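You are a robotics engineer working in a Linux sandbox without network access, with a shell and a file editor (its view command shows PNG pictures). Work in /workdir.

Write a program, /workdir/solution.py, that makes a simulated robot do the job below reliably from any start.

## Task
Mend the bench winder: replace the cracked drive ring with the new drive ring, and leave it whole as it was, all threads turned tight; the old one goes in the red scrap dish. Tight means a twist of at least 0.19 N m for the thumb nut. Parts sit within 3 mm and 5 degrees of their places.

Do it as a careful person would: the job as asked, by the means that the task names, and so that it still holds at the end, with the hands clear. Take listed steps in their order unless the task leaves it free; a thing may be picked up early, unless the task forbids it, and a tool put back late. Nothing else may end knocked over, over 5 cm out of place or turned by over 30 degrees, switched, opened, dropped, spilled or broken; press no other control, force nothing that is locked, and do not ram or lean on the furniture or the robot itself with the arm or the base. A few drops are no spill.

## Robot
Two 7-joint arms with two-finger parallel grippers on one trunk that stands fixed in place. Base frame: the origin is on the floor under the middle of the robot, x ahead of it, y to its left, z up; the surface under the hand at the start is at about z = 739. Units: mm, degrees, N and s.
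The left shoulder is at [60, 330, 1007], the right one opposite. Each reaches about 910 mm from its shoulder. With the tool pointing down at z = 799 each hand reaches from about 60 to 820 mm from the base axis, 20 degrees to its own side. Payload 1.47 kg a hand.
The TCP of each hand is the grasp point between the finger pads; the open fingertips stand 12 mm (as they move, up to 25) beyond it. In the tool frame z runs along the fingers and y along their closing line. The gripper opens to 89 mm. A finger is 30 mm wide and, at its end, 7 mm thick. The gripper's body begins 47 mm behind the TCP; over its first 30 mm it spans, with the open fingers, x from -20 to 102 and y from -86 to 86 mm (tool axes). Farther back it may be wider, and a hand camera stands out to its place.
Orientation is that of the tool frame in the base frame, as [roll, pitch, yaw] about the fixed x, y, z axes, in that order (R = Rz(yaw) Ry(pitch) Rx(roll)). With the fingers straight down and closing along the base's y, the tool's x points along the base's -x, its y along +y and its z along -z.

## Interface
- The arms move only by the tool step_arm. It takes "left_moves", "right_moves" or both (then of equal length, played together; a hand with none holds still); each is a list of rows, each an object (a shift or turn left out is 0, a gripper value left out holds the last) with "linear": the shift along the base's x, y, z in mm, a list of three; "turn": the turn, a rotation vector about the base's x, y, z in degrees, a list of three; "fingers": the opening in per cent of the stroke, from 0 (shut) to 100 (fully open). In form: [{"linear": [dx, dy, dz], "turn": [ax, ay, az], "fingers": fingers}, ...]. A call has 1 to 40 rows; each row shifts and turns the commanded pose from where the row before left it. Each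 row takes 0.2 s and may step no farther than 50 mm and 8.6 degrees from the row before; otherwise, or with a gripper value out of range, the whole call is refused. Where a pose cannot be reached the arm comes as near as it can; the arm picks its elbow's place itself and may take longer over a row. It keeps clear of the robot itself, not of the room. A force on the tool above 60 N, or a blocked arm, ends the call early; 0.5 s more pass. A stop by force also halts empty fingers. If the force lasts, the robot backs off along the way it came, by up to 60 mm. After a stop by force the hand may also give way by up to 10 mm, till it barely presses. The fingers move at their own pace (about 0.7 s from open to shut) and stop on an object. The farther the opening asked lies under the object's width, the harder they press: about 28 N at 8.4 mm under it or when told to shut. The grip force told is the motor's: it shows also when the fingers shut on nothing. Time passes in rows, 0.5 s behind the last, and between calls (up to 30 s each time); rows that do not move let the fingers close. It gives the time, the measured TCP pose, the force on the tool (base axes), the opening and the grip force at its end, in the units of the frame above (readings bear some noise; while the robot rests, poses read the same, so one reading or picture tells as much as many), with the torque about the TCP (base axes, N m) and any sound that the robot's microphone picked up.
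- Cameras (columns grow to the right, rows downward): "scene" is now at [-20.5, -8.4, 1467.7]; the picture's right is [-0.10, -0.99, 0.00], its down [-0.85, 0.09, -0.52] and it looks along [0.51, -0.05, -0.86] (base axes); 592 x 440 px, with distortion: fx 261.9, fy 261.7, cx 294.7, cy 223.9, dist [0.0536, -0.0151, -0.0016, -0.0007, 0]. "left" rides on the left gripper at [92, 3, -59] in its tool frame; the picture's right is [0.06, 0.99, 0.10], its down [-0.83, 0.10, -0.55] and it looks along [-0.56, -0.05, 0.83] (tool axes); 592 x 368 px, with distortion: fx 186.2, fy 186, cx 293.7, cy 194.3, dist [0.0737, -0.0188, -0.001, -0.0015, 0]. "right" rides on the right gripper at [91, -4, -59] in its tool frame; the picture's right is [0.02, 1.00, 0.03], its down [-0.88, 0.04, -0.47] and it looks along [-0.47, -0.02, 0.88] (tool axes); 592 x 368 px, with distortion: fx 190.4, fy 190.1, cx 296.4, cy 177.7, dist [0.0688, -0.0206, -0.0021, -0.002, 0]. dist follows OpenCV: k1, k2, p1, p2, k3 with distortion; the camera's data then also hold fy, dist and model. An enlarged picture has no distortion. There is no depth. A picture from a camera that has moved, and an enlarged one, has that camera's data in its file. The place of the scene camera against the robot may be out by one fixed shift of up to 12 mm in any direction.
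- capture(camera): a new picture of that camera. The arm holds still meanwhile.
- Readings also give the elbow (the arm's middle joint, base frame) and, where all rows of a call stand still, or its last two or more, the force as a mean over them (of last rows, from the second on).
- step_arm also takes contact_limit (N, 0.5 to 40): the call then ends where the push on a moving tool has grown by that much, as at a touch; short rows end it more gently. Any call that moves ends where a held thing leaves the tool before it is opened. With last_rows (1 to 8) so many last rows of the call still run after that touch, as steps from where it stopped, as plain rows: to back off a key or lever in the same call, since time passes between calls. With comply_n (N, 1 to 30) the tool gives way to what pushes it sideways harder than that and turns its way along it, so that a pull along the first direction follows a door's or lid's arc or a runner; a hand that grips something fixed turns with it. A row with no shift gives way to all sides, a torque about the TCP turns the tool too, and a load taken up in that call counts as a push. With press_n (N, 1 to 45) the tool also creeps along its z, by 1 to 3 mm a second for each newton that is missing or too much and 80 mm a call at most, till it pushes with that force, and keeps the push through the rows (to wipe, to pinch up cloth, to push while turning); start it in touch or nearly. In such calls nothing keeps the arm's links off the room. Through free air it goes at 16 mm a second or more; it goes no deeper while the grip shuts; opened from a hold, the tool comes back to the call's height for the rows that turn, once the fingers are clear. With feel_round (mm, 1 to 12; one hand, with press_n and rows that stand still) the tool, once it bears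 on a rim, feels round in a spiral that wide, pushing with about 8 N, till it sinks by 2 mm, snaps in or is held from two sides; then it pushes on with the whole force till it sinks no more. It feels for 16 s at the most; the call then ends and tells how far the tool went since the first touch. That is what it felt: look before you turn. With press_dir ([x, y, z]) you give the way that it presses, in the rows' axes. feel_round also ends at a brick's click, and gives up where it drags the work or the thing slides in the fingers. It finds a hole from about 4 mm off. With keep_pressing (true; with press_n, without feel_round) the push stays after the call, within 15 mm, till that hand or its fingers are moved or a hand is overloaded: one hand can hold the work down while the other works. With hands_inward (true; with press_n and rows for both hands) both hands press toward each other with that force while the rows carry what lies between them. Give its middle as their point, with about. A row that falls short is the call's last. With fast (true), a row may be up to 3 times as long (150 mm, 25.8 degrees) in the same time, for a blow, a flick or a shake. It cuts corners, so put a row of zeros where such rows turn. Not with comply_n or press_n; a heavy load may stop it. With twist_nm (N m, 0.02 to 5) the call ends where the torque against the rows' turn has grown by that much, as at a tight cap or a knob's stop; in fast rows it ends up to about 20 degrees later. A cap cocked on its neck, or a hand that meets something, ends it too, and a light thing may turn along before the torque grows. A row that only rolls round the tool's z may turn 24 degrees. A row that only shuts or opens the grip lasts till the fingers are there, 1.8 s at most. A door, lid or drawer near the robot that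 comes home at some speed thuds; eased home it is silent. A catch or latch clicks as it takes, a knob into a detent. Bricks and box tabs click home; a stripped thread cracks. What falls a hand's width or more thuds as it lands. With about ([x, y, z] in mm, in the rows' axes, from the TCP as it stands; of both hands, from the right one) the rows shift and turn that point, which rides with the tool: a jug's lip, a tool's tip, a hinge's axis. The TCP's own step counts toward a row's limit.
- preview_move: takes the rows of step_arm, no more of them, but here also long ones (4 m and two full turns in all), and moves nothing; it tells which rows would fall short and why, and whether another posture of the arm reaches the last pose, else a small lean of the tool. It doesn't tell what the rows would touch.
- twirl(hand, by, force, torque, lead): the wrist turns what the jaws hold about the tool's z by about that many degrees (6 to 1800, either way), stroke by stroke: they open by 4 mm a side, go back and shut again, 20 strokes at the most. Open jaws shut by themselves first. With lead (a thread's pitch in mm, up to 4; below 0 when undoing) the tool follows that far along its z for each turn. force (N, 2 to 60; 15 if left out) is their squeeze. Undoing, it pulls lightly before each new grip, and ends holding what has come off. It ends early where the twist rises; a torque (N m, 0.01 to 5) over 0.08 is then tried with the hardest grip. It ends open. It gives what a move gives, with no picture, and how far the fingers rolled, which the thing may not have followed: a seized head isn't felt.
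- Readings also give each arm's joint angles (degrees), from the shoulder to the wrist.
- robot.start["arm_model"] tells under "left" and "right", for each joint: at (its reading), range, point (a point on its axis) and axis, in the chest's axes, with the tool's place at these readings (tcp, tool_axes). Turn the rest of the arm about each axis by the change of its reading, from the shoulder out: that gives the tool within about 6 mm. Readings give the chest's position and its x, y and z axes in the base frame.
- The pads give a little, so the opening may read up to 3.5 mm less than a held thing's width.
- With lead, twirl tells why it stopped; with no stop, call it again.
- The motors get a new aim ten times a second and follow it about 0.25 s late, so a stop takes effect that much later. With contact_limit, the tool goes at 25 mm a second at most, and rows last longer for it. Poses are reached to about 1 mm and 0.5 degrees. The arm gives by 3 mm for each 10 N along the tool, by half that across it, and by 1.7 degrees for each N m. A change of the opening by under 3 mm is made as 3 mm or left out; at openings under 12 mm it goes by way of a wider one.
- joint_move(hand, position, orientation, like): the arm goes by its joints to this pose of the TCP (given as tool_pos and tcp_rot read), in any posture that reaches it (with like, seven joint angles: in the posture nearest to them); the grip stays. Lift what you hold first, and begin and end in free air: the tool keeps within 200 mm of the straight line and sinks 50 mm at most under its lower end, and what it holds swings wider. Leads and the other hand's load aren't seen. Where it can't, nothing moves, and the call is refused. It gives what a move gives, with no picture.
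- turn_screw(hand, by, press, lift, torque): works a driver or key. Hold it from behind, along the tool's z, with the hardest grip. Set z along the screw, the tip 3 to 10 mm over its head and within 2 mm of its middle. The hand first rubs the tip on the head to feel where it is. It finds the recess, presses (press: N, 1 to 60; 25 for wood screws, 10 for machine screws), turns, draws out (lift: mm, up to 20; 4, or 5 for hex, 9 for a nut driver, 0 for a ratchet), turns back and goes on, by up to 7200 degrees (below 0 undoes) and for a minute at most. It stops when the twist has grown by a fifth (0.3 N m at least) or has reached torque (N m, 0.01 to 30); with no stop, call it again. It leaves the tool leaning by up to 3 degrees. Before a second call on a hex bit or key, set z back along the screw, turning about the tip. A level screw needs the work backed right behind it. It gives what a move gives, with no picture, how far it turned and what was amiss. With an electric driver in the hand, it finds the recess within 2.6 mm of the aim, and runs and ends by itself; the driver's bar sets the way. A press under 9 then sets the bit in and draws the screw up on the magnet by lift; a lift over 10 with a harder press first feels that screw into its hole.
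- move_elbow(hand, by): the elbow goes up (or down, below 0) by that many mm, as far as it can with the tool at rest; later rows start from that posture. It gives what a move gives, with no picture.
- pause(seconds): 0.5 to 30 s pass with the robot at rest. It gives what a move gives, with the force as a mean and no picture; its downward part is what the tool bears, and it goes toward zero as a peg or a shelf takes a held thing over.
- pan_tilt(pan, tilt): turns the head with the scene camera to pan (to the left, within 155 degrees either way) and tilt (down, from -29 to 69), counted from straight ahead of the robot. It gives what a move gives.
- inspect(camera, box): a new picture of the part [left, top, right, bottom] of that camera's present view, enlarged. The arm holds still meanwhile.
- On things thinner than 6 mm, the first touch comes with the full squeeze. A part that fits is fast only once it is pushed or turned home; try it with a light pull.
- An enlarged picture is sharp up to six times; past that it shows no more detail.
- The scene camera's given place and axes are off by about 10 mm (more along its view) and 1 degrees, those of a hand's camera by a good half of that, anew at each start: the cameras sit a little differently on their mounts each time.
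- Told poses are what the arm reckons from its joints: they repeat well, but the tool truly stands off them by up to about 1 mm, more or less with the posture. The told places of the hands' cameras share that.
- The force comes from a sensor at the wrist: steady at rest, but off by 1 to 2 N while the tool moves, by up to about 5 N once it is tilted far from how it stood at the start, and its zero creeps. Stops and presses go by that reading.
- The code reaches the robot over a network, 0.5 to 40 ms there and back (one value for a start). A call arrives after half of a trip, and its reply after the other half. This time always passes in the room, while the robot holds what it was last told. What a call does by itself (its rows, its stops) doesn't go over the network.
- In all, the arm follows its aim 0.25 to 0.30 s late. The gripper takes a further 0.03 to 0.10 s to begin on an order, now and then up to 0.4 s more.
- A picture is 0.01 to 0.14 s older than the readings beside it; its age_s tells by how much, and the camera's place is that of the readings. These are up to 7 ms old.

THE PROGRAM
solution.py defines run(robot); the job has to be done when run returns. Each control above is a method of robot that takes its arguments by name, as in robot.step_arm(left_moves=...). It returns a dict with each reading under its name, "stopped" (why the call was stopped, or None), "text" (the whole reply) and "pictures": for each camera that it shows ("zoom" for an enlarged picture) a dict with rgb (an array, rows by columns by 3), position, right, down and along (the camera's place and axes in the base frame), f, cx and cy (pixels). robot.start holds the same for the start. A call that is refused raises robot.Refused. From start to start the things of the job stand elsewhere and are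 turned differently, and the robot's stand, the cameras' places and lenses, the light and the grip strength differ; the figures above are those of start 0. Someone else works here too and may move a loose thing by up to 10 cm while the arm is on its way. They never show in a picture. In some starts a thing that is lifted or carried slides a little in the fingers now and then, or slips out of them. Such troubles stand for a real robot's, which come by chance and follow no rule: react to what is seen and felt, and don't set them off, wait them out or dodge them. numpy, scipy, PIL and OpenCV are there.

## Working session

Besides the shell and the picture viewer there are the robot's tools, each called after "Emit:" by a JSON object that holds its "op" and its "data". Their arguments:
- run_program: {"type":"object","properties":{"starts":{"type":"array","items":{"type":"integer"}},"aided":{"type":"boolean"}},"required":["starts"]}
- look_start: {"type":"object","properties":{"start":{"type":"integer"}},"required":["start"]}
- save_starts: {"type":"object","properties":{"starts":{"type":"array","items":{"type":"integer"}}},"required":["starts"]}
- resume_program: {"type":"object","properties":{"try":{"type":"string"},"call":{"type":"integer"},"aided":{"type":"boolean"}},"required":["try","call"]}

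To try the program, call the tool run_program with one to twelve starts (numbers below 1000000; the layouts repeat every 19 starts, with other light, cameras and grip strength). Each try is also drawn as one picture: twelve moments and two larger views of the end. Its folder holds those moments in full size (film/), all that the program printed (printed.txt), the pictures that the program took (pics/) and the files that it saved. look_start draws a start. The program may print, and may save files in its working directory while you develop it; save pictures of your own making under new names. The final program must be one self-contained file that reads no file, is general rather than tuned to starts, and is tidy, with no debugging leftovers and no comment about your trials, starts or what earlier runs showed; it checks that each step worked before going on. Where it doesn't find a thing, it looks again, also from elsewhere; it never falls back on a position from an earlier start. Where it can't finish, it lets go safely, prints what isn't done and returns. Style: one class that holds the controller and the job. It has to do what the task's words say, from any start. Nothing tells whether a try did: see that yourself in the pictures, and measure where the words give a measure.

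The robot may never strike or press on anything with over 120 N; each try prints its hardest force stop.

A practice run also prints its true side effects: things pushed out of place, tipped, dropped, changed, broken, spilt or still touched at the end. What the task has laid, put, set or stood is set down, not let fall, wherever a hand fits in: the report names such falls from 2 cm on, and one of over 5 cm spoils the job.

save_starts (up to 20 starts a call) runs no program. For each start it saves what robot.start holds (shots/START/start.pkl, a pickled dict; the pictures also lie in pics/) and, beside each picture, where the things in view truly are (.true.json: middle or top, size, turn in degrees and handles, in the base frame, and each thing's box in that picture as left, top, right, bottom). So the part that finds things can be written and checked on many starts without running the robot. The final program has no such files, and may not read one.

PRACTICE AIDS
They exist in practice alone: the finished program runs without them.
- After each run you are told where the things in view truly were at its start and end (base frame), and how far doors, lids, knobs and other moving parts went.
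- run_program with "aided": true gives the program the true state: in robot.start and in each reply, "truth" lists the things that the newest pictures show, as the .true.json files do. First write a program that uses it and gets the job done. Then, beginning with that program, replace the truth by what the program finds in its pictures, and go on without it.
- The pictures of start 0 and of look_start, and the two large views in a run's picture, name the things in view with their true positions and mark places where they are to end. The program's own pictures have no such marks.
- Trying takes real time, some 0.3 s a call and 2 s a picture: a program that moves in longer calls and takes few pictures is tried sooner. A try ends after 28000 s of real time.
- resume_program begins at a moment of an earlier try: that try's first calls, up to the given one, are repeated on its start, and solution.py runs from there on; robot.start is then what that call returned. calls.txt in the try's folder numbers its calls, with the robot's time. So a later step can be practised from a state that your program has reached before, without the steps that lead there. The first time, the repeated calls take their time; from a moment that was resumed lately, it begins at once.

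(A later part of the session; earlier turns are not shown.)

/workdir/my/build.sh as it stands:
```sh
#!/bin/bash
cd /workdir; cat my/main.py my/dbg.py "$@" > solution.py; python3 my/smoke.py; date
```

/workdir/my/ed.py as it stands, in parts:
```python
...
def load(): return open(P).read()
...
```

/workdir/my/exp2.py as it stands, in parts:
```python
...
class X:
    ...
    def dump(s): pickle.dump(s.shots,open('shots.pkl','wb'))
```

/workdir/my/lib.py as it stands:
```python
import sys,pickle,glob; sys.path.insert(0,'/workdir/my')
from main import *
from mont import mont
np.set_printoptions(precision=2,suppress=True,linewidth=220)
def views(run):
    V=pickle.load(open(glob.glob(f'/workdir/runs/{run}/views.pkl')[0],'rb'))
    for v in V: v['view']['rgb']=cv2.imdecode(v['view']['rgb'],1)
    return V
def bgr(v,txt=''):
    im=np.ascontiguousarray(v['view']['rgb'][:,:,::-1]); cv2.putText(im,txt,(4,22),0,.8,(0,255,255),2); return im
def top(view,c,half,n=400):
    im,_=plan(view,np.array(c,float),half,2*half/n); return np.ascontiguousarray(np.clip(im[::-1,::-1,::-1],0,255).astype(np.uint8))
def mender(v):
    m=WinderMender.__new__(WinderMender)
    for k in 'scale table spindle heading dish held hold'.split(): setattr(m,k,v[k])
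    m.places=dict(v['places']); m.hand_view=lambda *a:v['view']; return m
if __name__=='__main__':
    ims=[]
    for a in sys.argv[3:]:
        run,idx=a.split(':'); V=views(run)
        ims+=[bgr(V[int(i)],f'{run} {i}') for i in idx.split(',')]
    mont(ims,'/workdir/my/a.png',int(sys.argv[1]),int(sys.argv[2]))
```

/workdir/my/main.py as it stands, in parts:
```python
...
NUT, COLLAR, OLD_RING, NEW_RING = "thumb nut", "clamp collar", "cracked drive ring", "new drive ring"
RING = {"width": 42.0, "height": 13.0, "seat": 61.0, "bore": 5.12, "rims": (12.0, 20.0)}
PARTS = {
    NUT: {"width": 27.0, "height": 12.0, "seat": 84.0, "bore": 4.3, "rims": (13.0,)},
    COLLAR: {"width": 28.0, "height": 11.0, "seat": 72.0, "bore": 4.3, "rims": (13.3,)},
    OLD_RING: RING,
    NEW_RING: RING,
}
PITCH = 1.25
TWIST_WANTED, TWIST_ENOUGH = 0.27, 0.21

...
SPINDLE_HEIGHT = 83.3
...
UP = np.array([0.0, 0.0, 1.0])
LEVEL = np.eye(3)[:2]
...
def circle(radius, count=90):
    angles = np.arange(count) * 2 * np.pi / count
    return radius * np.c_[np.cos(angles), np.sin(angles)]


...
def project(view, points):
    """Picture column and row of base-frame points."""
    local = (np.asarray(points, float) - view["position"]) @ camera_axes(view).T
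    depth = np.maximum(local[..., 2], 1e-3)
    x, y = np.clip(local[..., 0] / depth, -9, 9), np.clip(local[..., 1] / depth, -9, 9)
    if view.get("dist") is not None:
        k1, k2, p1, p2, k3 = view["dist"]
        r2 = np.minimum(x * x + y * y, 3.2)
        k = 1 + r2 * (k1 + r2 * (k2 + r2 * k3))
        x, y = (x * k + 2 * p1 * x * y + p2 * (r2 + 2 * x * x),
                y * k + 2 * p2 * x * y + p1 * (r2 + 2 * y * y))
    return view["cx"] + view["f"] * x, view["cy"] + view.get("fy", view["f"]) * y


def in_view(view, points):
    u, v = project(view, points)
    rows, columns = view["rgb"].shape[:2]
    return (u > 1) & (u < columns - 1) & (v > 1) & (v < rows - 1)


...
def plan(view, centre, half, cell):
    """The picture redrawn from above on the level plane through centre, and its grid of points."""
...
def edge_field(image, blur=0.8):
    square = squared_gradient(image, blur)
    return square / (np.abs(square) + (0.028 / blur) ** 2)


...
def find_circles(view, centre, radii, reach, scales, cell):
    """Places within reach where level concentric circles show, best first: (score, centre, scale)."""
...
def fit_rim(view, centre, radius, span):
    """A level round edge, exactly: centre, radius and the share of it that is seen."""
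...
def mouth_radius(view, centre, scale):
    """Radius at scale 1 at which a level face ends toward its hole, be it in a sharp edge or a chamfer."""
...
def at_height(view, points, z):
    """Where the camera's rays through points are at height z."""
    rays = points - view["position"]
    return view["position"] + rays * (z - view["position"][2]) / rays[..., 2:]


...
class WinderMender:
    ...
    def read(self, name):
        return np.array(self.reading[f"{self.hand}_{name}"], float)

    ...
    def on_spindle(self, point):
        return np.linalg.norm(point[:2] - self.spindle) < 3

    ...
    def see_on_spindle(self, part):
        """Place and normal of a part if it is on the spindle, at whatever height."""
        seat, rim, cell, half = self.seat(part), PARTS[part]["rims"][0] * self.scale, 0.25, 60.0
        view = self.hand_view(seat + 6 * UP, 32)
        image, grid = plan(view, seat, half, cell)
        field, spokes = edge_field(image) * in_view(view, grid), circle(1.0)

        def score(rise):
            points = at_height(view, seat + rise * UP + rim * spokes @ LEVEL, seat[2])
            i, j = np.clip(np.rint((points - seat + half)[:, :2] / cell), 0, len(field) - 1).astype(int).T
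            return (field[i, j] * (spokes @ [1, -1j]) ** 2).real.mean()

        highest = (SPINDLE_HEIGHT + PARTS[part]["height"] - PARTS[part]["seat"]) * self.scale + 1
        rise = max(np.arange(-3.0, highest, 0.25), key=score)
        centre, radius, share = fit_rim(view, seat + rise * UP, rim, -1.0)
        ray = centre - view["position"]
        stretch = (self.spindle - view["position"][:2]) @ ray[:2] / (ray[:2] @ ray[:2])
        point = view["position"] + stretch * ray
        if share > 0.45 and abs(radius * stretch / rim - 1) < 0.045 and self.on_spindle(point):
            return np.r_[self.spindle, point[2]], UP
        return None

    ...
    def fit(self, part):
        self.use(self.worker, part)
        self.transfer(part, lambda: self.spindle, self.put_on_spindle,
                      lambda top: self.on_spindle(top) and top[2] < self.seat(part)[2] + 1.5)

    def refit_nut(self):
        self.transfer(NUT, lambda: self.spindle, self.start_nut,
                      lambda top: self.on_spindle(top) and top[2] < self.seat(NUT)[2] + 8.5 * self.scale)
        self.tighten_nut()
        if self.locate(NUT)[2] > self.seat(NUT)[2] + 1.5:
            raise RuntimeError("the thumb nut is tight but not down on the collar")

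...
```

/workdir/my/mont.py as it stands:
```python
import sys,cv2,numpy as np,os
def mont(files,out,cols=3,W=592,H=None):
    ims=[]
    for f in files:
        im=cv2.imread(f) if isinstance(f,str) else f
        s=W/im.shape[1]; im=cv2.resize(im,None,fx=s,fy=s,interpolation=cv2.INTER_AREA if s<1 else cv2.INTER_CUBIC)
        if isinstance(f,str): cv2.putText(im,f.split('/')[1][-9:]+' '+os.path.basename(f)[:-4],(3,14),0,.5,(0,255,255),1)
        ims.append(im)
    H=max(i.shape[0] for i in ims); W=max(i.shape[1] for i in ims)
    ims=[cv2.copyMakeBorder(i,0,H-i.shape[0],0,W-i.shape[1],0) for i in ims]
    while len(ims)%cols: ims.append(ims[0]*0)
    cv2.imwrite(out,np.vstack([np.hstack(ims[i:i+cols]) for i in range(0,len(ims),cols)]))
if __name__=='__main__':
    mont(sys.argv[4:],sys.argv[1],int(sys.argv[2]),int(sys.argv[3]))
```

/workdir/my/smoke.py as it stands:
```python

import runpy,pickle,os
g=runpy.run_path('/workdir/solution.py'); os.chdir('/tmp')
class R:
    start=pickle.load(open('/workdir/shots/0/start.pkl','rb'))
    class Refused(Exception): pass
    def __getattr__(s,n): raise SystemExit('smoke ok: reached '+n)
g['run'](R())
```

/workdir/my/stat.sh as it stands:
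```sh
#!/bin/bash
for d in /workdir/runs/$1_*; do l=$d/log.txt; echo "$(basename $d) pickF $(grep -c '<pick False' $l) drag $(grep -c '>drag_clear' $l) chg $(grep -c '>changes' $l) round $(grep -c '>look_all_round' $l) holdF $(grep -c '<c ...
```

```bash
cd /workdir && my/stat.sh 033; cat > my/t_spin.py <<'E'
from lib import *
import os
def measure(v,part):
    m=mender(v); view=v['view']
    seat, rim, cell, half = m.seat(part), PARTS[part]["rims"][0] * m.scale, 0.25, 60.0
    image, grid = plan(view, seat, half, cell)
    field, spokes = edge_field(image) * in_view(view, grid), circle(1.0)
    def score(rise):
        points = at_height(view, seat + rise * UP + rim * spokes @ LEVEL, seat[2])
        i, j = np.clip(np.rint((points - seat + half)[:, :2] / cell), 0, len(field) - 1).astype(int).T
        return (field[i, j] * (spokes @ [1, -1j]) ** 2).real.mean()
    highest = (SPINDLE_HEIGHT + PARTS[part]["height"] - PARTS[part]["seat"]) * m.scale + 1
    rise = max(np.arange(-3.0, highest, 0.25), key=score)
    centre, radius, share = fit_rim(view, seat + rise * UP, rim, -1.0)
    ray = centre - view["position"]
    stretch = (m.spindle - view["position"][:2]) @ ray[:2] / (ray[:2] @ ray[:2])
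    point = view["position"] + stretch * ray
    return share, radius*stretch/rim, point[2]-seat[2], np.linalg.norm(point[:2]-m.spindle), score(rise), rise
R=[]
for d in sorted(glob.glob('/workdir/runs/0[23]*/views.pkl')):
    run=d.split('/')[-2]
    try: V=pickle.load(open(d,'rb'))
    except Exception: continue
    for i,v in enumerate(V):
        if 'see_on_spindle' not in v['by'][:3]: continue
        v['view']['rgb']=cv2.imdecode(v['view']['rgb'],1)
        h=(v['args'][0][2]-6-v['table'])/v['scale']
        part=min((NUT,COLLAR,OLD_RING),key=lambda p:abs(PARTS[p]['seat']-h))
        on=[(t['centre'][2],n) for n,t in v['T'].items() if n in PARTS and np.linalg.norm(np.array(t['centre'][:2])-v['spindle'])<4]
        truth=bool(on) and PARTS[max(on)[1]] is PARTS[part]
        tz=(max(on)[0]+PARTS[part]['height']*v['scale']/2-v['table']-PARTS[part]['seat']*v['scale']) if truth else np.nan
        R.append((run,i,part,truth,tz,*measure(v,part)))
pickle.dump(R,open('/workdir/my/spin.pkl','wb'))
for part in (NUT,COLLAR,OLD_RING):
    A=np.array([r[4:] for r in R if r[2]==part and r[3]])
    print(part,len(A)); 
    for k,n in ((1,'share'),(2,'ratio'),(4,'off'),(5,'score')): print('  ',n,np.round(np.percentile(A[:,k],[0,2,10,50,90,98,100]),3).tolist())
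    print('   dz',np.round(np.percentile(A[:,3]-A[:,0],[0,2,10,50,90,98,100]),2).tolist())
    s=A[A[:,0]<1.5]; print('   z seated',np.round(np.percentile(s[:,3],[0,2,10,50,90,98,100]),2).tolist())
for r in R:
    ok=r[5]>0.45 and abs(r[6]-1)<0.045 and r[8]<3
    if not r[3] or not ok or r[5]<0.55 or abs(r[6]-1)>0.035: print(r[:4],np.round(r[4:],3).tolist(),ok)
E
cd my && python3 t_spin.py
```

```text
033_start102 pickF 0 drag 0 chg 0 round 0 holdF 0 setF 0 slideF 0 feel 1 reach 0 spinN 1 nips 1 calF 0
033_start110 pickF 0 drag 0 chg 0 round 0 holdF 0 setF 0 slideF 0 feel 0 reach 0 spinN 1 nips 1 calF 0
033_start113 pickF 0 drag 0 chg 0 round 0 holdF 0 setF 0 slideF 0 feel 0 reach 0 spinN 0 nips 1 calF 0
033_start114 pickF 1 drag 0 chg 1 round 1 holdF 0 setF 0 slideF 0 feel 1 reach 0 spinN 0 nips 1 calF 0
033_start117 pickF 0 drag 0 chg 0 round 0 holdF 0 setF 0 slideF 0 feel 0 reach 0 spinN 1 nips 1 calF 0
033_start118 pickF 0 drag 0 chg 0 round 0 holdF 0 setF 0 slideF 0 feel 1 reach 0 spinN 2 nips 1 calF 0
thumb nut 82
   share [0.656, 0.694, 0.746, 0.833, 0.889, 0.915, 0.933]
   ratio [0.981, 0.984, 0.987, 0.996, 1.029, 1.035, 1.037]
   off [0.001, 0.01, 0.031, 0.099, 0.227, 0.293, 0.336]
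   score [0.676, 0.688, 0.719, 0.784, 0.838, 0.87, 0.89]
   dz [-1.54, -1.48, -1.16, -0.46, 0.46, 0.83, 2.28]
   z seated [-1.16, -1.1, -0.87, -0.23, 0.28, 0.86, 1.4]
clamp collar 70
   share [0.689, 0.693, 0.733, 0.878, 0.944, 0.978, 1.0]
   ratio [0.995, 0.996, 0.999, 1.008, 1.05, 1.053, 1.056]
   off [0.001, 0.009, 0.028, 0.117, 0.398, 0.538, 0.712]
   score [0.55, 0.587, 0.663, 0.758, 0.89, 0.937, 0.953]
   dz [-1.79, -1.71, -1.17, 0.01, 0.8, 1.86, 2.36]
   z seated [-1.7, -1.21, -0.81, 0.01, 0.53, 1.03, 2.1]
cracked drive ring 58
   share [0.878, 0.879, 0.889, 0.917, 0.944, 0.965, 0.989]
   ratio [0.982, 0.984, 0.988, 0.994, 1.001, 1.007, 1.015]
   off [0.0, 0.003, 0.028, 0.184, 0.478, 0.653, 0.687]
   score [0.548, 0.583, 0.731, 0.804, 0.852, 0.883, 0.901]
   dz [-2.06, -1.08, -0.86, -0.05, 0.56, 1.09, 2.22]
   z seated [-0.83, -0.77, -0.52, 0.15, 0.63, 1.02, 2.25]
('021_start1', 40, 'clamp collar', False) [nan, 0.233, 0.981, -2.262, 0.095, 0.143, -2.25] False
('021_start1', 41, 'clamp collar', False) [nan, 0.411, 0.986, 19.928, 0.595, 0.082, 19.75] False
('021_start15', 59, 'clamp collar', False) [nan, 0.278, 0.982, -2.426, 0.314, 0.185, -2.5] False
('021_start15', 60, 'clamp collar', False) [nan, 0.289, 1.017, -3.028, 0.167, 0.134, -2.5] False
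('021_start18', 18, 'clamp collar', True) [-0.353, 0.933, 1.047, -0.46, 0.049, 0.778, 0.5] False
('021_start18', 40, 'thumb nut', False) [nan, 0.278, 0.972, 11.044, 0.175, 0.135, 11.0] False
('021_start18', 41, 'thumb nut', False) [nan, 0.178, 0.945, 11.74, 0.122, 0.025, 11.25] False
('021_start18', 138, 'cracked drive ring', False) [nan, 0.144, 0.972, 24.503, 0.452, 0.042, 24.0] False
('021_start18', 139, 'cracked drive ring', False) [nan, 0.222, 0.924, 14.147, 0.158, 0.02, 13.5] False
('021_start18', 140, 'cracked drive ring', False) [nan, 0.178, 0.971, 24.478, 0.044, 0.061, 24.0] False
('021_start18', 141, 'cracked drive ring', False) [nan, 0.222, 0.938, 9.882, 0.229, 0.004, 9.5] False
('021_start9', 27, 'thumb nut', False) [nan, 0.178, 0.973, 12.641, 0.374, 0.013, 12.75] False
('021_start9', 28, 'thumb nut', False) [nan, 0.278, 0.952, 10.284, 0.424, 0.086, 9.75] False
('025_start0', 16, 'thumb nut', False) [nan, 0.178, 1.007, 2.033, 1.16, 0.076, 1.75] False
('025_start0', 17, 'thumb nut', False) [nan, 0.189, 1.005, 12.515, 0.041, 0.063, 12.5] False
('025_start12', 16, 'thumb nut', False) [nan, 0.0, 1.0, 0.5, 0.0, 0.104, 0.5] False
('025_start12', 17, 'thumb nut', False) [nan, 0.278, 0.972, 10.371, 0.322, 0.161, 10.0] False
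('025_start13', 27, 'clamp collar', True) [0.432, 0.833, 1.041, -0.813, 0.01, 0.769, -0.25] True
('025_start13', 54, 'clamp collar', True) [0.432, 0.844, 1.044, -1.253, 0.168, 0.753, -0.75] True
('025_start16', 24, 'clamp collar', True) [0.709, 0.878, 1.039, -0.294, 0.113, 0.743, 0.25] True
('025_start16', 25, 'clamp collar', True) [0.709, 0.9, 1.04, -0.449, 0.036, 0.769, 0.25] True
('025_start16', 87, 'clamp collar', True) [0.709, 0.9, 1.043, -0.327, 0.201, 0.708, 0.5] True
('025_start2', 67, 'cracked drive ring', False) [nan, 0.222, 0.958, 29.27, 0.347, 0.069, 28.75] False
('025_start2', 68, 'cracked drive ring', False) [nan, 0.233, 0.98, 33.199, 0.03, 0.105, 32.75] False
('025_start2', 69, 'cracked drive ring', False) [nan, 0.289, 0.935, 28.947, 0.007, 0.063, 28.25] False
('025_start2', 70, 'cracked drive ring', False) [nan, 0.267, 1.016, 34.027, 0.78, 0.107, 34.0] False
('025_start2', 83, 'clamp collar', True) [-0.106, 0.933, 1.046, 0.103, 0.089, 0.754, 0.75] False
('025_start4', 57, 'clamp collar', True) [-0.656, 0.889, 1.053, -0.652, 0.305, 0.742, 0.0] False
('025_start4', 63, 'thumb nut', True) [4.209, 0.789, 1.036, 4.226, 0.043, 0.722, 4.0] True
('026_start18', 38, 'clamp collar', True) [-0.07, 0.889, 1.056, -1.702, 0.03, 0.794, -0.75] False
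('026_start18', 39, 'clamp collar', True) [-0.07, 0.922, 1.051, -0.946, 0.081, 0.791, -0.25] False
('027_start30', 38, 'clamp collar', True) [-0.084, 0.889, 1.05, -0.244, 0.272, 0.763, 0.25] False
('027_start33', 46, 'clamp collar', True) [-0.127, 0.978, 1.045, -0.78, 0.039, 0.791, 0.0] True
('027_start41', 38, 'clamp collar', True) [0.361, 0.944, 1.043, -0.593, 0.116, 0.799, 0.25] True
('027_start46', 18, 'clamp collar', True) [0.688, 0.911, 1.044, -0.577, 0.177, 0.759, 0.0] True
('027_start46', 38, 'clamp collar', True) [0.688, 0.944, 1.05, -0.883, 0.04, 0.749, -0.25] False
('033_start102', 38, 'clamp collar', True) [-0.143, 0.933, 1.051, -0.659, 0.312, 0.702, 0.0] False
('033_start110', 51, 'clamp collar', True) [0.584, 0.933, 1.05, -1.138, 0.053, 0.806, -0.5] False
('033_start117', 18, 'clamp collar', True) [-0.711, 0.867, 1.05, -0.691, 0.018, 0.734, 0.0] False
('033_start117', 44, 'thumb nut', True) [5.863, 0.856, 1.037, 5.555, 0.163, 0.766, 5.5] True
('033_start118', 23, 'clamp collar', True) [-0.247, 0.911, 1.046, -0.403, 0.147, 0.781, 0.0] False
('033_start118', 44, 'clamp collar', True) [-0.247, 0.8, 1.047, -0.508, 0.551, 0.667, 0.0] False
```

```bash
cd /workdir && python3 - <<'E'
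p='my/main.py'
s=open(p).read()
old="        if share > 0.45 and abs(radius * stretch / rim - 1) < 0.045 and self.on_spindle(point):\n"
new="        if score(rise) > 0.3 and share > 0.45 and 0.95 < radius * stretch / rim < 1.09 and self.on_spindle(point):\n"
assert old in s
open(p,'w').write(s.replace(old,new))
import pickle,numpy as np
for r in pickle.load(open('my/spin.pkl','rb')):
    if r[3] and (r[4]<1.5 and r[7]>0.9 or abs(r[7]-r[4])>1.6): print(r[:3],np.round(r[4:],2).tolist())
E
cat > my/t_face.py <<'E'
from lib import *
def face(m,view,part,guess,reach,spread):
    bore, rim = PARTS[part]["bore"], PARTS[part]["rims"][0]
    scales = m.scale * (1 + np.linspace(-spread, spread, 1 + 2 * int(np.ceil(spread / 0.025))))
    c=find_circles(view, guess, (bore, rim), reach, scales, 0.25 if reach < 20 else 0.35)[:1]
    if not c: return [0]*8
    score, centre, scale=c[0]
    inner, outer = fit_rim(view, centre, bore * scale, 1.0), fit_rim(view, centre, rim * scale, -1.0)
    s=outer[1]/rim
    return [score,outer[2],inner[2],np.linalg.norm(inner[0]-outer[0]),s/m.scale,inner[1]/bore/m.scale,mouth_radius(view,outer[0],s)/bore,inner[1]/s/bore]
R=[]
for d in sorted(sum([glob.glob(f'/workdir/runs/{r}_*/views.pkl') for r in sys.argv[1:]],[])):
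    run=d.split('/')[-2]; V=pickle.load(open(d,'rb'))
    for i,v in enumerate(V):
        kind=next((k for k in ('see_lying','check_hold') if k in v['by'][:3]),None)
        if not kind: continue
        g=v['args'][0]
        near=[(np.linalg.norm(np.array(t['centre'])+[0,0,6]-g),n) for n,t in v['T'].items() if n in PARTS]
        if not near or min(near)[0]>8: continue
        part=min(near)[1]
        if np.abs(v['T'][part]['tilt']).max()>12: continue
        v['view']['rgb']=cv2.imdecode(v['view']['rgb'],1)
        R.append((run,i,kind,part,*face(mender(v),v['view'],part,g,*((8,.05) if kind=='see_lying' else (12,.1)))))
N='score oshare ishare ecc oscale iscale mouth i/o'.split()
for kind in ('see_lying','check_hold'):
  for part in PARTS:
    A=np.array([r[4:] for r in R if r[2]==kind and r[3]==part])
    print(kind,part,len(A),' '.join('%s %.2f/%.2f/%.2f/%.2f'%(n,*np.percentile(A[:,k],[0,5,95,100])) for k,n in enumerate(N) if k<6 or part in (NUT,COLLAR)))
for r in R:
    ring=PARTS[r[3]] is RING
    if r[4]<.4 or r[5]<.5 or r[6]<.5 or r[7]>.7 or (r[2]=='see_lying' and abs(r[8 if ring else 9]-1)>.04) or (not ring and (1.1<r[10]<1.33 or r[11]>1.03)): print(r[:4],np.round(r[4:],3).tolist())
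E
cd my && python3 t_face.py 027 033; grep -n '<pick False' -B14 -A6 ../runs/033_start114/log.txt | cut -c1-170 | grep -v '\.#'
```

```text
('025_start13', 54, 'clamp collar') [0.43, 0.84, 1.04, -1.25, 0.17, 0.75, -0.75]
('025_start2', 26, 'clamp collar') [-1.11, 0.82, 1.01, 1.25, 0.04, 0.78, 1.25]
('025_start2', 90, 'thumb nut') [-0.88, 0.72, 0.99, 1.4, 0.07, 0.85, 0.5]
('026_start18', 38, 'clamp collar') [-0.07, 0.89, 1.06, -1.7, 0.03, 0.79, -0.75]
('027_start33', 31, 'cracked drive ring') [0.4, 0.92, 0.98, 1.03, 0.12, 0.83, 1.0]
('027_start33', 41, 'cracked drive ring') [0.4, 0.97, 0.98, 0.95, 0.02, 0.9, 0.75]
('027_start39', 43, 'clamp collar') [1.06, 0.77, 1.01, -0.73, 0.03, 0.79, -0.75]
('027_start41', 33, 'cracked drive ring') [0.4, 0.89, 0.98, 0.95, 0.05, 0.86, 1.25]
('033_start102', 13, 'thumb nut') [0.19, 0.78, 0.99, 0.92, 0.15, 0.74, 1.0]
('033_start102', 18, 'clamp collar') [-0.14, 0.73, 1.0, 2.1, 0.28, 0.76, 2.25]
('033_start102', 23, 'cracked drive ring') [0.04, 0.9, 0.99, 2.25, 0.0, 0.76, 2.25]
('033_start110', 51, 'clamp collar') [0.58, 0.93, 1.05, -1.14, 0.05, 0.81, -0.5]
('033_start114', 45, 'cracked drive ring') [1.27, 0.91, 1.01, -0.79, 0.37, 0.77, -0.5]
see_lying thumb nut 57 score 0.79/0.81/0.93/0.94 oshare 0.76/0.87/1.00/1.00 ishare 1.00/1.00/1.00/1.00 ecc 0.00/0.01/0.06/0.56 oscale 0.98/0.99/1.00/1.03 iscale 0.98/0.99/1.01/1.01 mouth 0.98/1.02/1.07/1.07 i/o 0.97/0.99/1.02/1.02
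see_lying clamp collar 53 score 0.82/0.83/0.93/0.95 oshare 0.67/0.92/1.00/1.00 ishare 1.00/1.00/1.00/1.00 ecc 0.00/0.00/0.03/0.31 oscale 1.00/1.00/1.01/1.04 iscale 0.98/0.99/1.01/1.02 mouth 0.98/1.01/1.05/1.05 i/o 0.96/0.97/1.00/1.00
see_lying cracked drive ring 41 score 0.72/0.76/0.89/0.92 oshare 0.94/0.97/1.00/1.00 ishare 0.84/0.88/1.00/1.00 ecc 0.01/0.01/0.07/0.16 oscale 0.99/0.99/1.00/1.00 iscale 0.99/1.00/1.01/1.01
see_lying new drive ring 50 score 0.78/0.80/0.93/0.93 oshare 1.00/1.00/1.00/1.00 ishare 0.86/0.93/1.00/1.00 ecc 0.00/0.01/0.05/0.07 oscale 0.99/0.99/1.01/1.01 iscale 1.00/1.00/1.01/1.01
check_hold thumb nut 65 score 0.70/0.74/0.90/0.91 oshare 0.86/0.95/1.00/1.00 ishare 0.88/0.97/1.00/1.00 ecc 0.00/0.00/0.05/0.10 oscale 0.95/0.97/1.00/1.00 iscale 0.97/0.99/1.02/1.02 mouth 1.02/1.02/1.03/1.06 i/o 1.00/1.01/1.02/1.02
check_hold clamp collar 64 score 0.74/0.76/0.90/0.91 oshare 0.84/0.94/1.00/1.00 ishare 1.00/1.00/1.00/1.00 ecc 0.00/0.01/0.03/0.08 oscale 0.97/0.99/1.01/1.02 iscale 0.98/0.99/1.01/1.02 mouth 1.01/1.01/1.02/1.03 i/o 0.98/0.99/1.01/1.01
check_hold cracked drive ring 38 score 0.82/0.83/0.91/0.92 oshare 1.00/1.00/1.00/1.00 ishare 0.97/0.98/1.00/1.00 ecc 0.00/0.00/0.03/0.04 oscale 0.98/0.98/1.01/1.01 iscale 0.98/0.99/1.01/1.01
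check_hold new drive ring 32 score 0.86/0.86/0.92/0.93 oshare 1.00/1.00/1.00/1.00 ishare 0.97/0.99/1.00/1.00 ecc 0.00/0.00/0.02/0.02 oscale 0.99/0.99/1.01/1.01 iscale 0.99/1.00/1.02/1.02
388-    >fetch new drive ring [464.97 86.17]
389-      >pick new drive ring
390-        >plan_grip new drive ring
391-          <best_grip (4.0,0,18.3) 
392-        <plan_grip (4.0,0,18.3,55.1) 
393-        >straddle new drive ring 4.0 0 55.1
396-          >see_lying new drive ring [387.87 196.4 752.14] 8
397-            pic 30
398-            <see_face None 
399-          <see_lying None TRUE [366.0, 268.0] top 752.3 tilt 0
400-        <straddle False 
402:      <pick False 
403-    <fetch False 
404-    >locate new drive ring
405-      >look_down new drive ring [387.87 196.4 752.14]
406-        <best_grip (36.0,0,18.8) 
```

```bash
cd /workdir && grep -n '<try_winder\|<fit_camera' runs/033_start102/log.txt | tail -3 | cut -c1-250; awk '/\.#/{last=$0} /<see_on_spindle/{gsub(/^ +/,"",last); gsub(/^ +/,""); print substr(last,1,130); print "    " substr($0,1,140)}' runs/033_start102/log.txt; python3 - <<'E'
import glob,cv2,numpy as np
fs=sorted(glob.glob('runs/029_start102/pics/*zoom*.png'))[13:]
ims=[]
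for f in fs:
    im=cv2.resize(cv2.imread(f),(150,94),interpolation=cv2.INTER_AREA)
    cv2.putText(im,f.split('/')[-1][:3],(2,12),0,0.45,(0,255,255),1); ims.append(im)
while len(ims)%8: ims.append(ims[0]*0)
cv2.imwrite('my/a.png',np.vstack([np.hstack(ims[i:i+8]) for i in range(0,len(ims),8)]))
E
```

```text
64:        <fit_camera ([379.85 87.04 828.9 ],1.014,[0.01 0.05 0.11 0.1 0.02 0.18 0.19]) 
70:        <fit_camera ([379.75 87.14 828.9 ],1.015,[0.06 0.1 0.18 0.12 0.19 0.22 0.16 0.43]) 
74:    <try_winder True spindle [379.75 87.14] table 743.7 scale 1.015 heading -3.3 err [ 1.9 -2.64 2.88 -0.34 -0.37 -0.54]
.#42 t 85.0 l 378.9 87.1 878.0 | 180.0 0.1 -179.9 F -0.3 -0.3 0.0 Mz 0.0 gap 39.1 0.1 q7 -125
    <see_on_spindle ([379.75 87.14 829.82],[0. 0. 1.]) TRUE [380.0, 88.0] top 829.1 tilt 0
.#146 t 258.3 l 379.6 87.4 878.0 | -179.9 -0.1 -179.7 F 0.4 0.0 0.2 Mz -0.01 gap 39.9 0.1 q7 -100
    <see_on_spindle ([379.75 87.14 818.83],[0. 0. 1.]) TRUE [380.0, 88.0] top 816.9 tilt 0
.#165 t 282.6 l 379.9 86.9 878.1 | 179.8 0.2 179.8 F -0.8 0.3 0.4 Mz -0.01 gap 54.3 0.1 q7 -101
    <see_on_spindle ([379.75 87.14 807.81],[0. 0. 1.]) TRUE [380.0, 88.0] top 805.6 tilt 0
.#206 t 362.1 l 381.1 87.1 878.5 | -180.0 0.2 -180.0 F -0.4 0.0 -0.2 Mz -0.02 gap 53.2 0.1 q7 -146
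    <see_on_spindle ([379.75 87.14 805.52],[0. 0. 1.]) TRUE [380.0, 88.0] top 805.6 tilt 0
.#224 t 388.0 l 379.9 87.0 878.2 | 179.9 0.0 -179.9 F 0.1 0.4 -0.1 Mz -0.01 gap 41.0 0.1 q7 -145
    <see_on_spindle None TRUE [380.0, 88.0] top 816.9 tilt 0
.#226 t 390.6 l 380.0 87.0 878.2 | 179.9 0.1 -140.1 F -0.7 0.4 0.3 Mz -0.02 gap 41.0 0.0 q7 -106
    <see_on_spindle ([379.75 87.14 816.84],[0. 0. 1.]) TRUE [380.0, 88.0] top 816.9 tilt 0
.#247 t 429.7 l 380.8 87.3 877.8 | 180.0 -0.1 -179.7 F -0.2 -0.1 -0.1 Mz -0.02 gap 39.9 0.1 q7 -148
    <see_on_spindle ([379.75 87.14 836.35],[0. 0. 1.]) TRUE [380.0, 88.0] top 836.8 tilt 0
.#328 t 576.6 l 379.8 86.9 878.5 | -180.0 0.1 -179.7 F -0.7 0.0 0.2 Mz -0.02 gap 38.0 0.1 q7 -144
    <see_on_spindle ([379.75 87.14 829.2 ],[0. 0. 1.]) TRUE [380.0, 88.0] top 829.1 tilt 0
```

View /workdir/my/a.png

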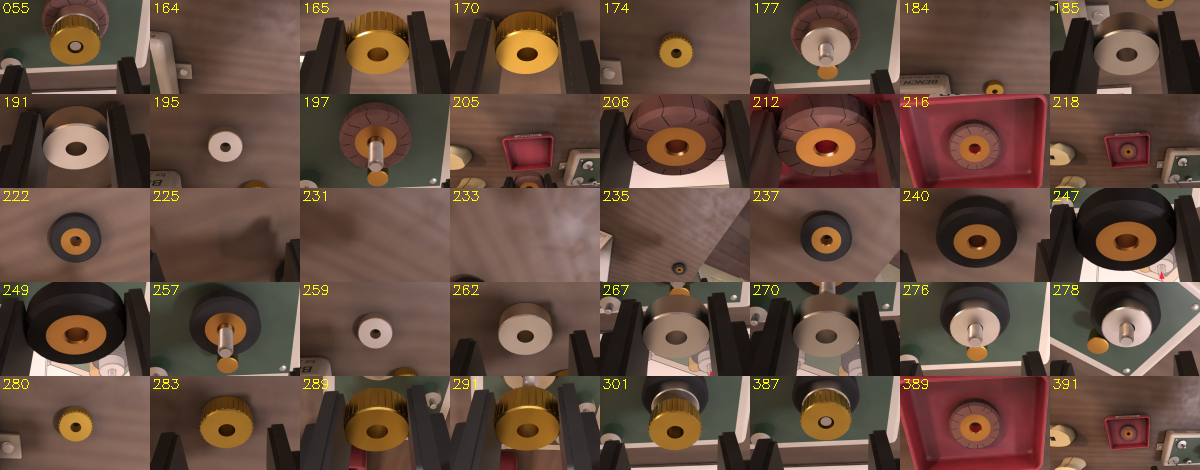

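```bash
cd /workdir && python3 - <<'E'
p='my/main.py'
s=open(p).read()
for old,new in [("top[2] < self.seat(part)[2] + 1.5)","top[2] < self.seat(part)[2] + SEATED)"),
 ("> self.seat(NUT)[2] + 1.5:","> self.seat(NUT)[2] + SEATED:"),
 ("PITCH = 1.25\n","SEATED = 3.0  # how far over its seat a fitted part may be seen\nPITCH = 1.25\n")]:
    assert s.count(old)==1,old
    s=s.replace(old,new)
open(p,'w').write(s)
print(max(map(len,s.splitlines())))
E
my/build.sh
```

```text
119
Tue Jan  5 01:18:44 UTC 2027smoke ok: reached step_arm
```

Emit:
{"op": "run_program", "data": {"starts": [5000,5001,5002,5003,5004,5005,5006,5007,5008,5009,5010,5011], "aided": true}}

```text
start 5000: the program ran to its end; ended at 550 s after 322 calls; force stops 0; side effects: none; picture: runs/034_start5000/film.png
truly, at the start (base frame, mm): new drive ring middle [362.0, 113.0, 753.0], turned 150.0 degrees; clamp collar middle [477.0, -18.0, 812.0], turned -90.0 degrees; thumb nut middle [477.0, -18.0, 823.0], turned -90.0 degrees; cracked drive ring middle [477.0, -18.0, 800.0], turned -90.0 degrees; red scrap dish top [421.0, -243.0, 750.0], turned -72.0 degrees; scrap dish middle [421.0, -243.0, 760.0], turned -72.0 degrees; bust section middle [424.0, -390.0, 764.0], turned -123.0 degrees; leaflet middle [687.0, -97.0, 875.0], turned -86.0 degrees
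truly, at the end (base frame, mm): new drive ring middle [477.0, -18.0, 800.0], turned 116.0 degrees; clamp collar middle [477.0, -18.0, 812.0], turned -93.0 degrees; thumb nut middle [477.0, -18.0, 824.0], turned 21.0 degrees; cracked drive ring middle [421.0, -243.0, 757.0], turned -82.0 degrees; red scrap dish top [421.0, -243.0, 750.0], turned -72.0 degrees; hip section middle [414.0, -635.0, 769.0], turned -132.0 degrees; bust section middle [424.0, -390.0, 764.0], turned -123.0 degrees
The thumb nut took a twist of 0.28 N m.
The winder is mended.

start 5001: the program ran to its end; ended at 475 s after 303 calls; force stops 0; side effects: none; picture: runs/034_start5001/film.png
truly, at the start (base frame, mm): new drive ring middle [411.0, 247.0, 746.0], turned -22.0 degrees; clamp collar middle [465.0, 73.0, 804.0], turned -91.0 degrees; thumb nut middle [465.0, 73.0, 815.0], turned -91.0 degrees; cracked drive ring middle [465.0, 73.0, 793.0], turned -91.0 degrees; red scrap dish top [393.0, -163.0, 744.0], turned -103.0 degrees; leaflet middle [697.0, 169.0, 873.0], turned -90.0 degrees; scrap dish middle [393.0, -163.0, 754.0], turned -103.0 degrees; waist section middle [591.0, -316.0, 763.0], turned -61.0 degrees; bust section middle [388.0, -327.0, 758.0], turned -95.0 degrees
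truly, at the end (base frame, mm): new drive ring middle [465.0, 73.0, 793.0], turned -37.0 degrees; clamp collar middle [465.0, 73.0, 804.0], turned -97.0 degrees; thumb nut middle [465.0, 73.0, 815.0], turned 30.0 degrees; cracked drive ring middle [393.0, -164.0, 750.0], turned -104.0 degrees; red scrap dish top [393.0, -163.0, 744.0], turned -103.0 degrees; hip section middle [426.0, -466.0, 764.0], turned -137.0 degrees; shoulder section middle [502.0, -526.0, 767.0], turned -52.0 degrees; bust section middle [388.0, -327.0, 758.0], turned -95.0 degrees
The thumb nut took a twist of 0.28 N m.
The winder is mended.

start 5002: the program ran to its end; ended at 597 s after 356 calls; force stops 0; side effects: none; picture: runs/034_start5002/film.png
truly, at the start (base frame, mm): new drive ring middle [460.0, 296.0, 749.0], turned -23.0 degrees; clamp collar middle [526.0, 60.0, 810.0], turned -95.0 degrees; thumb nut middle [526.0, 60.0, 822.0], turned -95.0 degrees; cracked drive ring middle [526.0, 60.0, 798.0], turned -95.0 degrees; red scrap dish top [453.0, -170.0, 746.0], turned -113.0 degrees; scrap dish middle [453.0, -170.0, 756.0], turned -113.0 degrees; bust section middle [417.0, -382.0, 762.0], turned -136.0 degrees; leaflet middle [783.0, -68.0, 875.0], turned -102.0 degrees; waist section middle [558.0, -432.0, 764.0], turned -164.0 degrees; hip section middle [460.0, -479.0, 766.0], turned -47.0 degrees
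truly, at the end (base frame, mm): new drive ring middle [526.0, 60.0, 798.0], turned -44.0 degrees; clamp collar middle [526.0, 60.0, 810.0], turned -56.0 degrees; thumb nut middle [526.0, 60.0, 822.0], turned -178.0 degrees; cracked drive ring middle [452.0, -170.0, 753.0], turned -120.0 degrees; red scrap dish top [453.0, -170.0, 746.0], turned -113.0 degrees; hip section middle [460.0, -479.0, 766.0], turned -47.0 degrees; bust section middle [417.0, -382.0, 762.0], turned -136.0 degrees; cast iron foot middle [493.0, -619.0, 760.0], turned -74.0 degrees
The thumb nut took a twist of 0.27 N m.
The winder is mended.

start 5003: the program ran to its end; ended at 562 s after 343 calls; force stops 0; side effects: none; picture: runs/034_start5003/film.png
truly, at the start (base frame, mm): new drive ring middle [543.0, 204.0, 741.0], turned 92.0 degrees; clamp collar middle [554.0, 71.0, 803.0], turned -94.0 degrees; thumb nut middle [554.0, 71.0, 815.0], turned -94.0 degrees; cracked drive ring middle [554.0, 71.0, 790.0], turned -94.0 degrees; red scrap dish top [509.0, -172.0, 738.0], turned -92.0 degrees; scrap dish middle [509.0, -172.0, 748.0], turned -92.0 degrees; bust section middle [423.0, -386.0, 752.0], turned -105.0 degrees
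truly, at the end (base frame, mm): new drive ring middle [554.0, 71.0, 790.0], turned 80.0 degrees; clamp collar middle [554.0, 71.0, 803.0], turned -101.0 degrees; thumb nut middle [554.0, 71.0, 815.0], turned 78.0 degrees; cracked drive ring middle [510.0, -173.0, 745.0], turned -94.0 degrees; red scrap dish top [509.0, -172.0, 738.0], turned -92.0 degrees; hip section middle [504.0, -540.0, 757.0], turned -44.0 degrees; bust section middle [423.0, -386.0, 752.0], turned -105.0 degrees; cast iron foot middle [493.0, -671.0, 751.0], turned -65.0 degrees
The thumb nut took a twist of 0.28 N m.
The winder is mended.

start 5004: the program ran to its end; ended at 722 s after 366 calls; force stops 0; side effects: none; picture: runs/034_start5004/film.png
truly, at the start (base frame, mm): new drive ring middle [471.0, 340.0, 750.0], turned 128.0 degrees; clamp collar middle [380.0, 88.0, 811.0], turned -92.0 degrees; thumb nut middle [380.0, 88.0, 823.0], turned -92.0 degrees; cracked drive ring middle [380.0, 88.0, 799.0], turned -92.0 degrees; red scrap dish top [333.0, -138.0, 748.0], turned -89.0 degrees; leaflet middle [594.0, -22.0, 869.0], turned -94.0 degrees; scrap dish middle [333.0, -138.0, 759.0], turned -89.0 degrees; ceiling light switch middle [808.0, 486.0, 1157.0], turned to 25.0 degrees (shut -25.0, open 25.0); bust section middle [327.0, -313.0, 763.0], turned -96.0 degrees; waist section middle [436.0, -325.0, 766.0], turned -96.0 degrees
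truly, at the end (base frame, mm): new drive ring middle [380.0, 88.0, 799.0], turned 147.0 degrees; clamp collar middle [380.0, 88.0, 811.0], turned -93.0 degrees; thumb nut middle [380.0, 88.0, 823.0], turned 55.0 degrees; cracked drive ring middle [334.0, -138.0, 755.0], turned -92.0 degrees; red scrap dish top [334.0, -138.0, 748.0], turned -89.0 degrees; hip section middle [278.0, -429.0, 765.0], turned -78.0 degrees; shoulder section middle [428.0, -500.0, 773.0], turned -88.0 degrees; cast iron foot middle [449.0, -678.0, 761.0], turned -116.0 degrees; bust section middle [327.0, -313.0, 763.0], turned -96.0 degrees; waist section middle [436.0, -325.0, 766.0], turned -96.0 degrees
truly, parts that move: ceiling light switch turns from -25 (shut) to 25 (open) degrees: 25 at the start, 25 to 25 on the way, 25 at the end
The thumb nut took a twist of 0.28 N m.
The winder is mended.

start 5005: the program ran to its end; ended at 552 s after 310 calls; force stops 0; side effects: none; picture: runs/034_start5005/film.png
truly, at the start (base frame, mm): new drive ring middle [372.0, 113.0, 756.0], turned -123.0 degrees; clamp collar middle [481.0, 96.0, 812.0], turned -87.0 degrees; thumb nut middle [481.0, 96.0, 822.0], turned -87.0 degrees; cracked drive ring middle [481.0, 96.0, 801.0], turned -87.0 degrees; red scrap dish top [460.0, -126.0, 754.0], turned -84.0 degrees; scrap dish middle [460.0, -126.0, 764.0], turned -84.0 degrees; leaflet middle [679.0, 53.0, 877.0], turned -91.0 degrees; bust section middle [505.0, -330.0, 768.0], turned -96.0 degrees; waist section middle [588.0, -393.0, 772.0], turned -51.0 degrees
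truly, at the end (base frame, mm): new drive ring middle [481.0, 97.0, 801.0], turned -125.0 degrees; clamp collar middle [481.0, 96.0, 812.0], turned -53.0 degrees; thumb nut middle [481.0, 96.0, 822.0], turned 144.0 degrees; cracked drive ring middle [460.0, -126.0, 760.0], turned -83.0 degrees; red scrap dish top [460.0, -126.0, 754.0], turned -84.0 degrees; hip section middle [436.0, -485.0, 771.0], turned -110.0 degrees; cast iron foot middle [524.0, -631.0, 767.0], turned -113.0 degrees
The thumb nut took a twist of 0.37 N m.
The winder is mended.

start 5006: the program ran to its end; ended at 531 s after 295 calls; force stops 0; side effects: none; picture: runs/034_start5006/film.png
truly, at the start (base frame, mm): new drive ring middle [364.0, 333.0, 754.0], turned -141.0 degrees; clamp collar middle [353.0, 90.0, 816.0], turned -89.0 degrees; thumb nut middle [353.0, 90.0, 828.0], turned -89.0 degrees; cracked drive ring middle [353.0, 90.0, 804.0], turned -89.0 degrees; red scrap dish top [320.0, -169.0, 751.0], turned -89.0 degrees; scrap dish middle [320.0, -169.0, 760.0], turned -89.0 degrees; leaflet middle [610.0, 80.0, 873.0], turned -79.0 degrees; waist section middle [479.0, -311.0, 770.0], turned -139.0 degrees; bust section middle [354.0, -343.0, 765.0], turned -121.0 degrees
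truly, at the end (base frame, mm): new drive ring middle [352.0, 89.0, 804.0], turned -117.0 degrees; clamp collar middle [352.0, 90.0, 816.0], turned -90.0 degrees; thumb nut middle [353.0, 90.0, 829.0], turned 161.0 degrees; cracked drive ring middle [320.0, -168.0, 757.0], turned -88.0 degrees; red scrap dish top [320.0, -169.0, 751.0], turned -89.0 degrees; hip section middle [342.0, -525.0, 768.0], turned -104.0 degrees; shoulder section middle [418.0, -442.0, 775.0], turned -99.0 degrees; cast iron foot middle [479.0, -595.0, 763.0], turned -105.0 degrees; bust section middle [354.0, -343.0, 765.0], turned -121.0 degrees
The thumb nut took a twist of 0.27 N m.
The winder is mended.

start 5007: the program ran to its end; ended at 538 s after 302 calls; force stops 0; side effects: none; picture: runs/034_start5007/film.png
truly, at the start (base frame, mm): new drive ring middle [473.0, 154.0, 748.0], turned -108.0 degrees; clamp collar middle [426.0, 45.0, 812.0], turned -94.0 degrees; thumb nut middle [426.0, 45.0, 825.0], turned -94.0 degrees; cracked drive ring middle [426.0, 45.0, 799.0], turned -94.0 degrees; red scrap dish top [378.0, -179.0, 745.0], turned -97.0 degrees; scrap dish middle [378.0, -179.0, 755.0], turned -97.0 degrees; leaflet middle [704.0, 59.0, 873.0], turned -86.0 degrees; bust section middle [378.0, -337.0, 761.0], turned -71.0 degrees; waist section middle [541.0, -379.0, 762.0], turned -121.0 degrees
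truly, at the end (base frame, mm): new drive ring middle [427.0, 45.0, 800.0], turned -168.0 degrees; clamp collar middle [426.0, 45.0, 812.0], turned -95.0 degrees; thumb nut middle [426.0, 45.0, 825.0], turned 112.0 degrees; cracked drive ring middle [380.0, -179.0, 752.0], turned -102.0 degrees; red scrap dish top [378.0, -179.0, 745.0], turned -97.0 degrees; hip section middle [324.0, -536.0, 763.0], turned -55.0 degrees; cast iron foot middle [385.0, -725.0, 756.0], turned -103.0 degrees; shoulder section middle [468.0, -516.0, 769.0], turned -117.0 degrees; bust section middle [378.0, -337.0, 761.0], turned -71.0 degrees
The thumb nut took a twist of 0.27 N m.
The winder is mended.

start 5008: the program ran to its end; ended at 525 s after 311 calls; force stops 0; side effects: none; picture: runs/034_start5008/film.png
truly, at the start (base frame, mm): new drive ring middle [596.0, 243.0, 750.0], turned -137.0 degrees; clamp collar middle [487.0, 156.0, 809.0], turned -83.0 degrees; thumb nut middle [487.0, 156.0, 821.0], turned -83.0 degrees; cracked drive ring middle [487.0, 156.0, 798.0], turned -83.0 degrees; red scrap dish top [465.0, -73.0, 748.0], turned -75.0 degrees; scrap dish middle [465.0, -73.0, 758.0], turned -75.0 degrees; bust section middle [549.0, -290.0, 761.0], turned -47.0 degrees; waist section middle [690.0, -240.0, 764.0], turned -44.0 degrees; hip section middle [456.0, -400.0, 766.0], turned -76.0 degrees; leaflet middle [773.0, 164.0, 868.0], turned -79.0 degrees
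truly, at the end (base frame, mm): new drive ring middle [487.0, 156.0, 798.0], turned -150.0 degrees; clamp collar middle [487.0, 156.0, 809.0], turned -89.0 degrees; thumb nut middle [487.0, 156.0, 821.0], turned 30.0 degrees; cracked drive ring middle [466.0, -73.0, 754.0], turned -79.0 degrees; red scrap dish top [465.0, -73.0, 748.0], turned -75.0 degrees; hip section middle [456.0, -400.0, 766.0], turned -76.0 degrees
The thumb nut took a twist of 0.27 N m.
The winder is mended.

start 5009: the program ran to its end; ended at 713 s after 415 calls; force stops 0; side effects: none; picture: runs/034_start5009/film.png
truly, at the start (base frame, mm): new drive ring middle [457.0, 183.0, 742.0], turned 84.0 degrees; clamp collar middle [455.0, 58.0, 804.0], turned -84.0 degrees; thumb nut middle [455.0, 58.0, 816.0], turned -84.0 degrees; cracked drive ring middle [455.0, 58.0, 792.0], turned -84.0 degrees; red scrap dish top [439.0, -180.0, 739.0], turned -102.0 degrees; scrap dish middle [439.0, -180.0, 750.0], turned -102.0 degrees; bust section middle [429.0, -338.0, 752.0], turned -85.0 degrees
truly, at the end (base frame, mm): new drive ring middle [455.0, 58.0, 792.0], turned 80.0 degrees; clamp collar middle [456.0, 58.0, 804.0], turned 62.0 degrees; thumb nut middle [455.0, 58.0, 816.0], turned 153.0 degrees; cracked drive ring middle [441.0, -180.0, 746.0], turned -96.0 degrees; red scrap dish top [439.0, -180.0, 739.0], turned -102.0 degrees; hip section middle [516.0, -500.0, 756.0], turned -92.0 degrees; bust section middle [429.0, -338.0, 752.0], turned -85.0 degrees
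Looking again: the thumb nut slipped out of the fingers.
Looking again: the clamp collar slipped out of the fingers.
The thumb nut took a twist of 0.32 N m.
The winder is mended.

start 5010: the program ran to its end; ended at 533 s after 321 calls; force stops 0; side effects: none; picture: runs/034_start5010/film.png
truly, at the start (base frame, mm): new drive ring middle [305.0, 250.0, 740.0], turned 137.0 degrees; clamp collar middle [423.0, 152.0, 796.0], turned -86.0 degrees; thumb nut middle [423.0, 152.0, 806.0], turned -86.0 degrees; cracked drive ring middle [423.0, 152.0, 784.0], turned -86.0 degrees; red scrap dish top [412.0, -84.0, 738.0], turned -95.0 degrees; scrap dish middle [412.0, -84.0, 748.0], turned -95.0 degrees; leaflet middle [651.0, 181.0, 857.0], turned -65.0 degrees; waist section middle [487.0, -295.0, 756.0], turned -70.0 degrees; bust section middle [376.0, -289.0, 752.0], turned -52.0 degrees
truly, at the end (base frame, mm): new drive ring middle [423.0, 152.0, 784.0], turned 129.0 degrees; clamp collar middle [423.0, 152.0, 796.0], turned -88.0 degrees; thumb nut middle [423.0, 152.0, 806.0], turned 139.0 degrees; cracked drive ring middle [413.0, -84.0, 744.0], turned -86.0 degrees; red scrap dish top [412.0, -84.0, 738.0], turned -95.0 degrees; hip section middle [399.0, -476.0, 756.0], turned -108.0 degrees
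The thumb nut took a twist of 0.29 N m.
The winder is mended.

start 5011: the program ran to its end; ended at 563 s after 349 calls; force stops 0; side effects: none; picture: runs/034_start5011/film.png
truly, at the start (base frame, mm): new drive ring middle [349.0, 95.0, 749.0], turned 176.0 degrees; clamp collar middle [383.0, -17.0, 811.0], turned -93.0 degrees; thumb nut middle [383.0, -17.0, 823.0], turned -93.0 degrees; cracked drive ring middle [383.0, -17.0, 799.0], turned -93.0 degrees; red scrap dish top [346.0, -258.0, 746.0], turned -93.0 degrees; waist section middle [484.0, -400.0, 762.0], turned -56.0 degrees; bust section middle [366.0, -413.0, 760.0], turned -121.0 degrees; scrap dish middle [346.0, -258.0, 757.0], turned -93.0 degrees; shoulder section middle [463.0, -529.0, 773.0], turned -98.0 degrees; leaflet middle [612.0, 33.0, 875.0], turned -106.0 degrees; hip section middle [357.0, -582.0, 767.0], turned -70.0 degrees
truly, at the end (base frame, mm): new drive ring middle [383.0, -17.0, 799.0], turned 127.0 degrees; clamp collar middle [383.0, -17.0, 811.0], turned -95.0 degrees; thumb nut middle [383.0, -17.0, 823.0], turned 42.0 degrees; cracked drive ring middle [348.0, -259.0, 753.0], turned -96.0 degrees; red scrap dish top [346.0, -258.0, 746.0], turned -93.0 degrees; hip section middle [357.0, -582.0, 767.0], turned -70.0 degrees; bust section middle [366.0, -413.0, 760.0], turned -121.0 degrees; shoulder section middle [463.0, -529.0, 773.0], turned -98.0 degrees; cast iron foot middle [399.0, -778.0, 759.0], turned -147.0 degrees; waist section middle [484.0, -400.0, 762.0], turned -56.0 degrees
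The thumb nut took a twist of 0.28 N m.
The winder is mended.
```

```bash
cd /workdir && my/stat.sh 034
```

```text
034_start5000 pickF 1 drag 0 chg 0 round 0 holdF 0 setF 0 slideF 0 feel 0 reach 0 spinN 0 nips 1 calF 0
034_start5001 pickF 0 drag 0 chg 0 round 0 holdF 0 setF 0 slideF 0 feel 0 reach 0 spinN 0 nips 1 calF 0
034_start5002 pickF 1 drag 0 chg 0 round 0 holdF 0 setF 0 slideF 0 feel 1 reach 0 spinN 0 nips 1 calF 0
034_start5003 pickF 0 drag 0 chg 0 round 0 holdF 0 setF 0 slideF 0 feel 0 reach 0 spinN 0 nips 1 calF 0
034_start5004 pickF 0 drag 0 chg 0 round 0 holdF 0 setF 0 slideF 1 feel 8 reach 0 spinN 0 nips 1 calF 0
034_start5005 pickF 1 drag 0 chg 0 round 0 holdF 0 setF 0 slideF 0 feel 1 reach 0 spinN 0 nips 1 calF 0
034_start5006 pickF 0 drag 0 chg 0 round 0 holdF 0 setF 0 slideF 0 feel 0 reach 0 spinN 0 nips 1 calF 0
034_start5007 pickF 0 drag 0 chg 0 round 0 holdF 0 setF 0 slideF 0 feel 4 reach 0 spinN 0 nips 1 calF 0
034_start5008 pickF 0 drag 0 chg 0 round 0 holdF 0 setF 0 slideF 0 feel 0 reach 0 spinN 0 nips 1 calF 0
034_start5009 pickF 0 drag 0 chg 0 round 1 holdF 0 setF 0 slideF 0 feel 1 reach 0 spinN 0 nips 1 calF 0
034_start5010 pickF 0 drag 0 chg 0 round 0 holdF 0 setF 0 slideF 0 feel 0 reach 0 spinN 0 nips 1 calF 0
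034_start5011 pickF 0 drag 0 chg 0 round 0 holdF 0 setF 0 slideF 0 feel 0 reach 0 spinN 0 nips 1 calF 0
```

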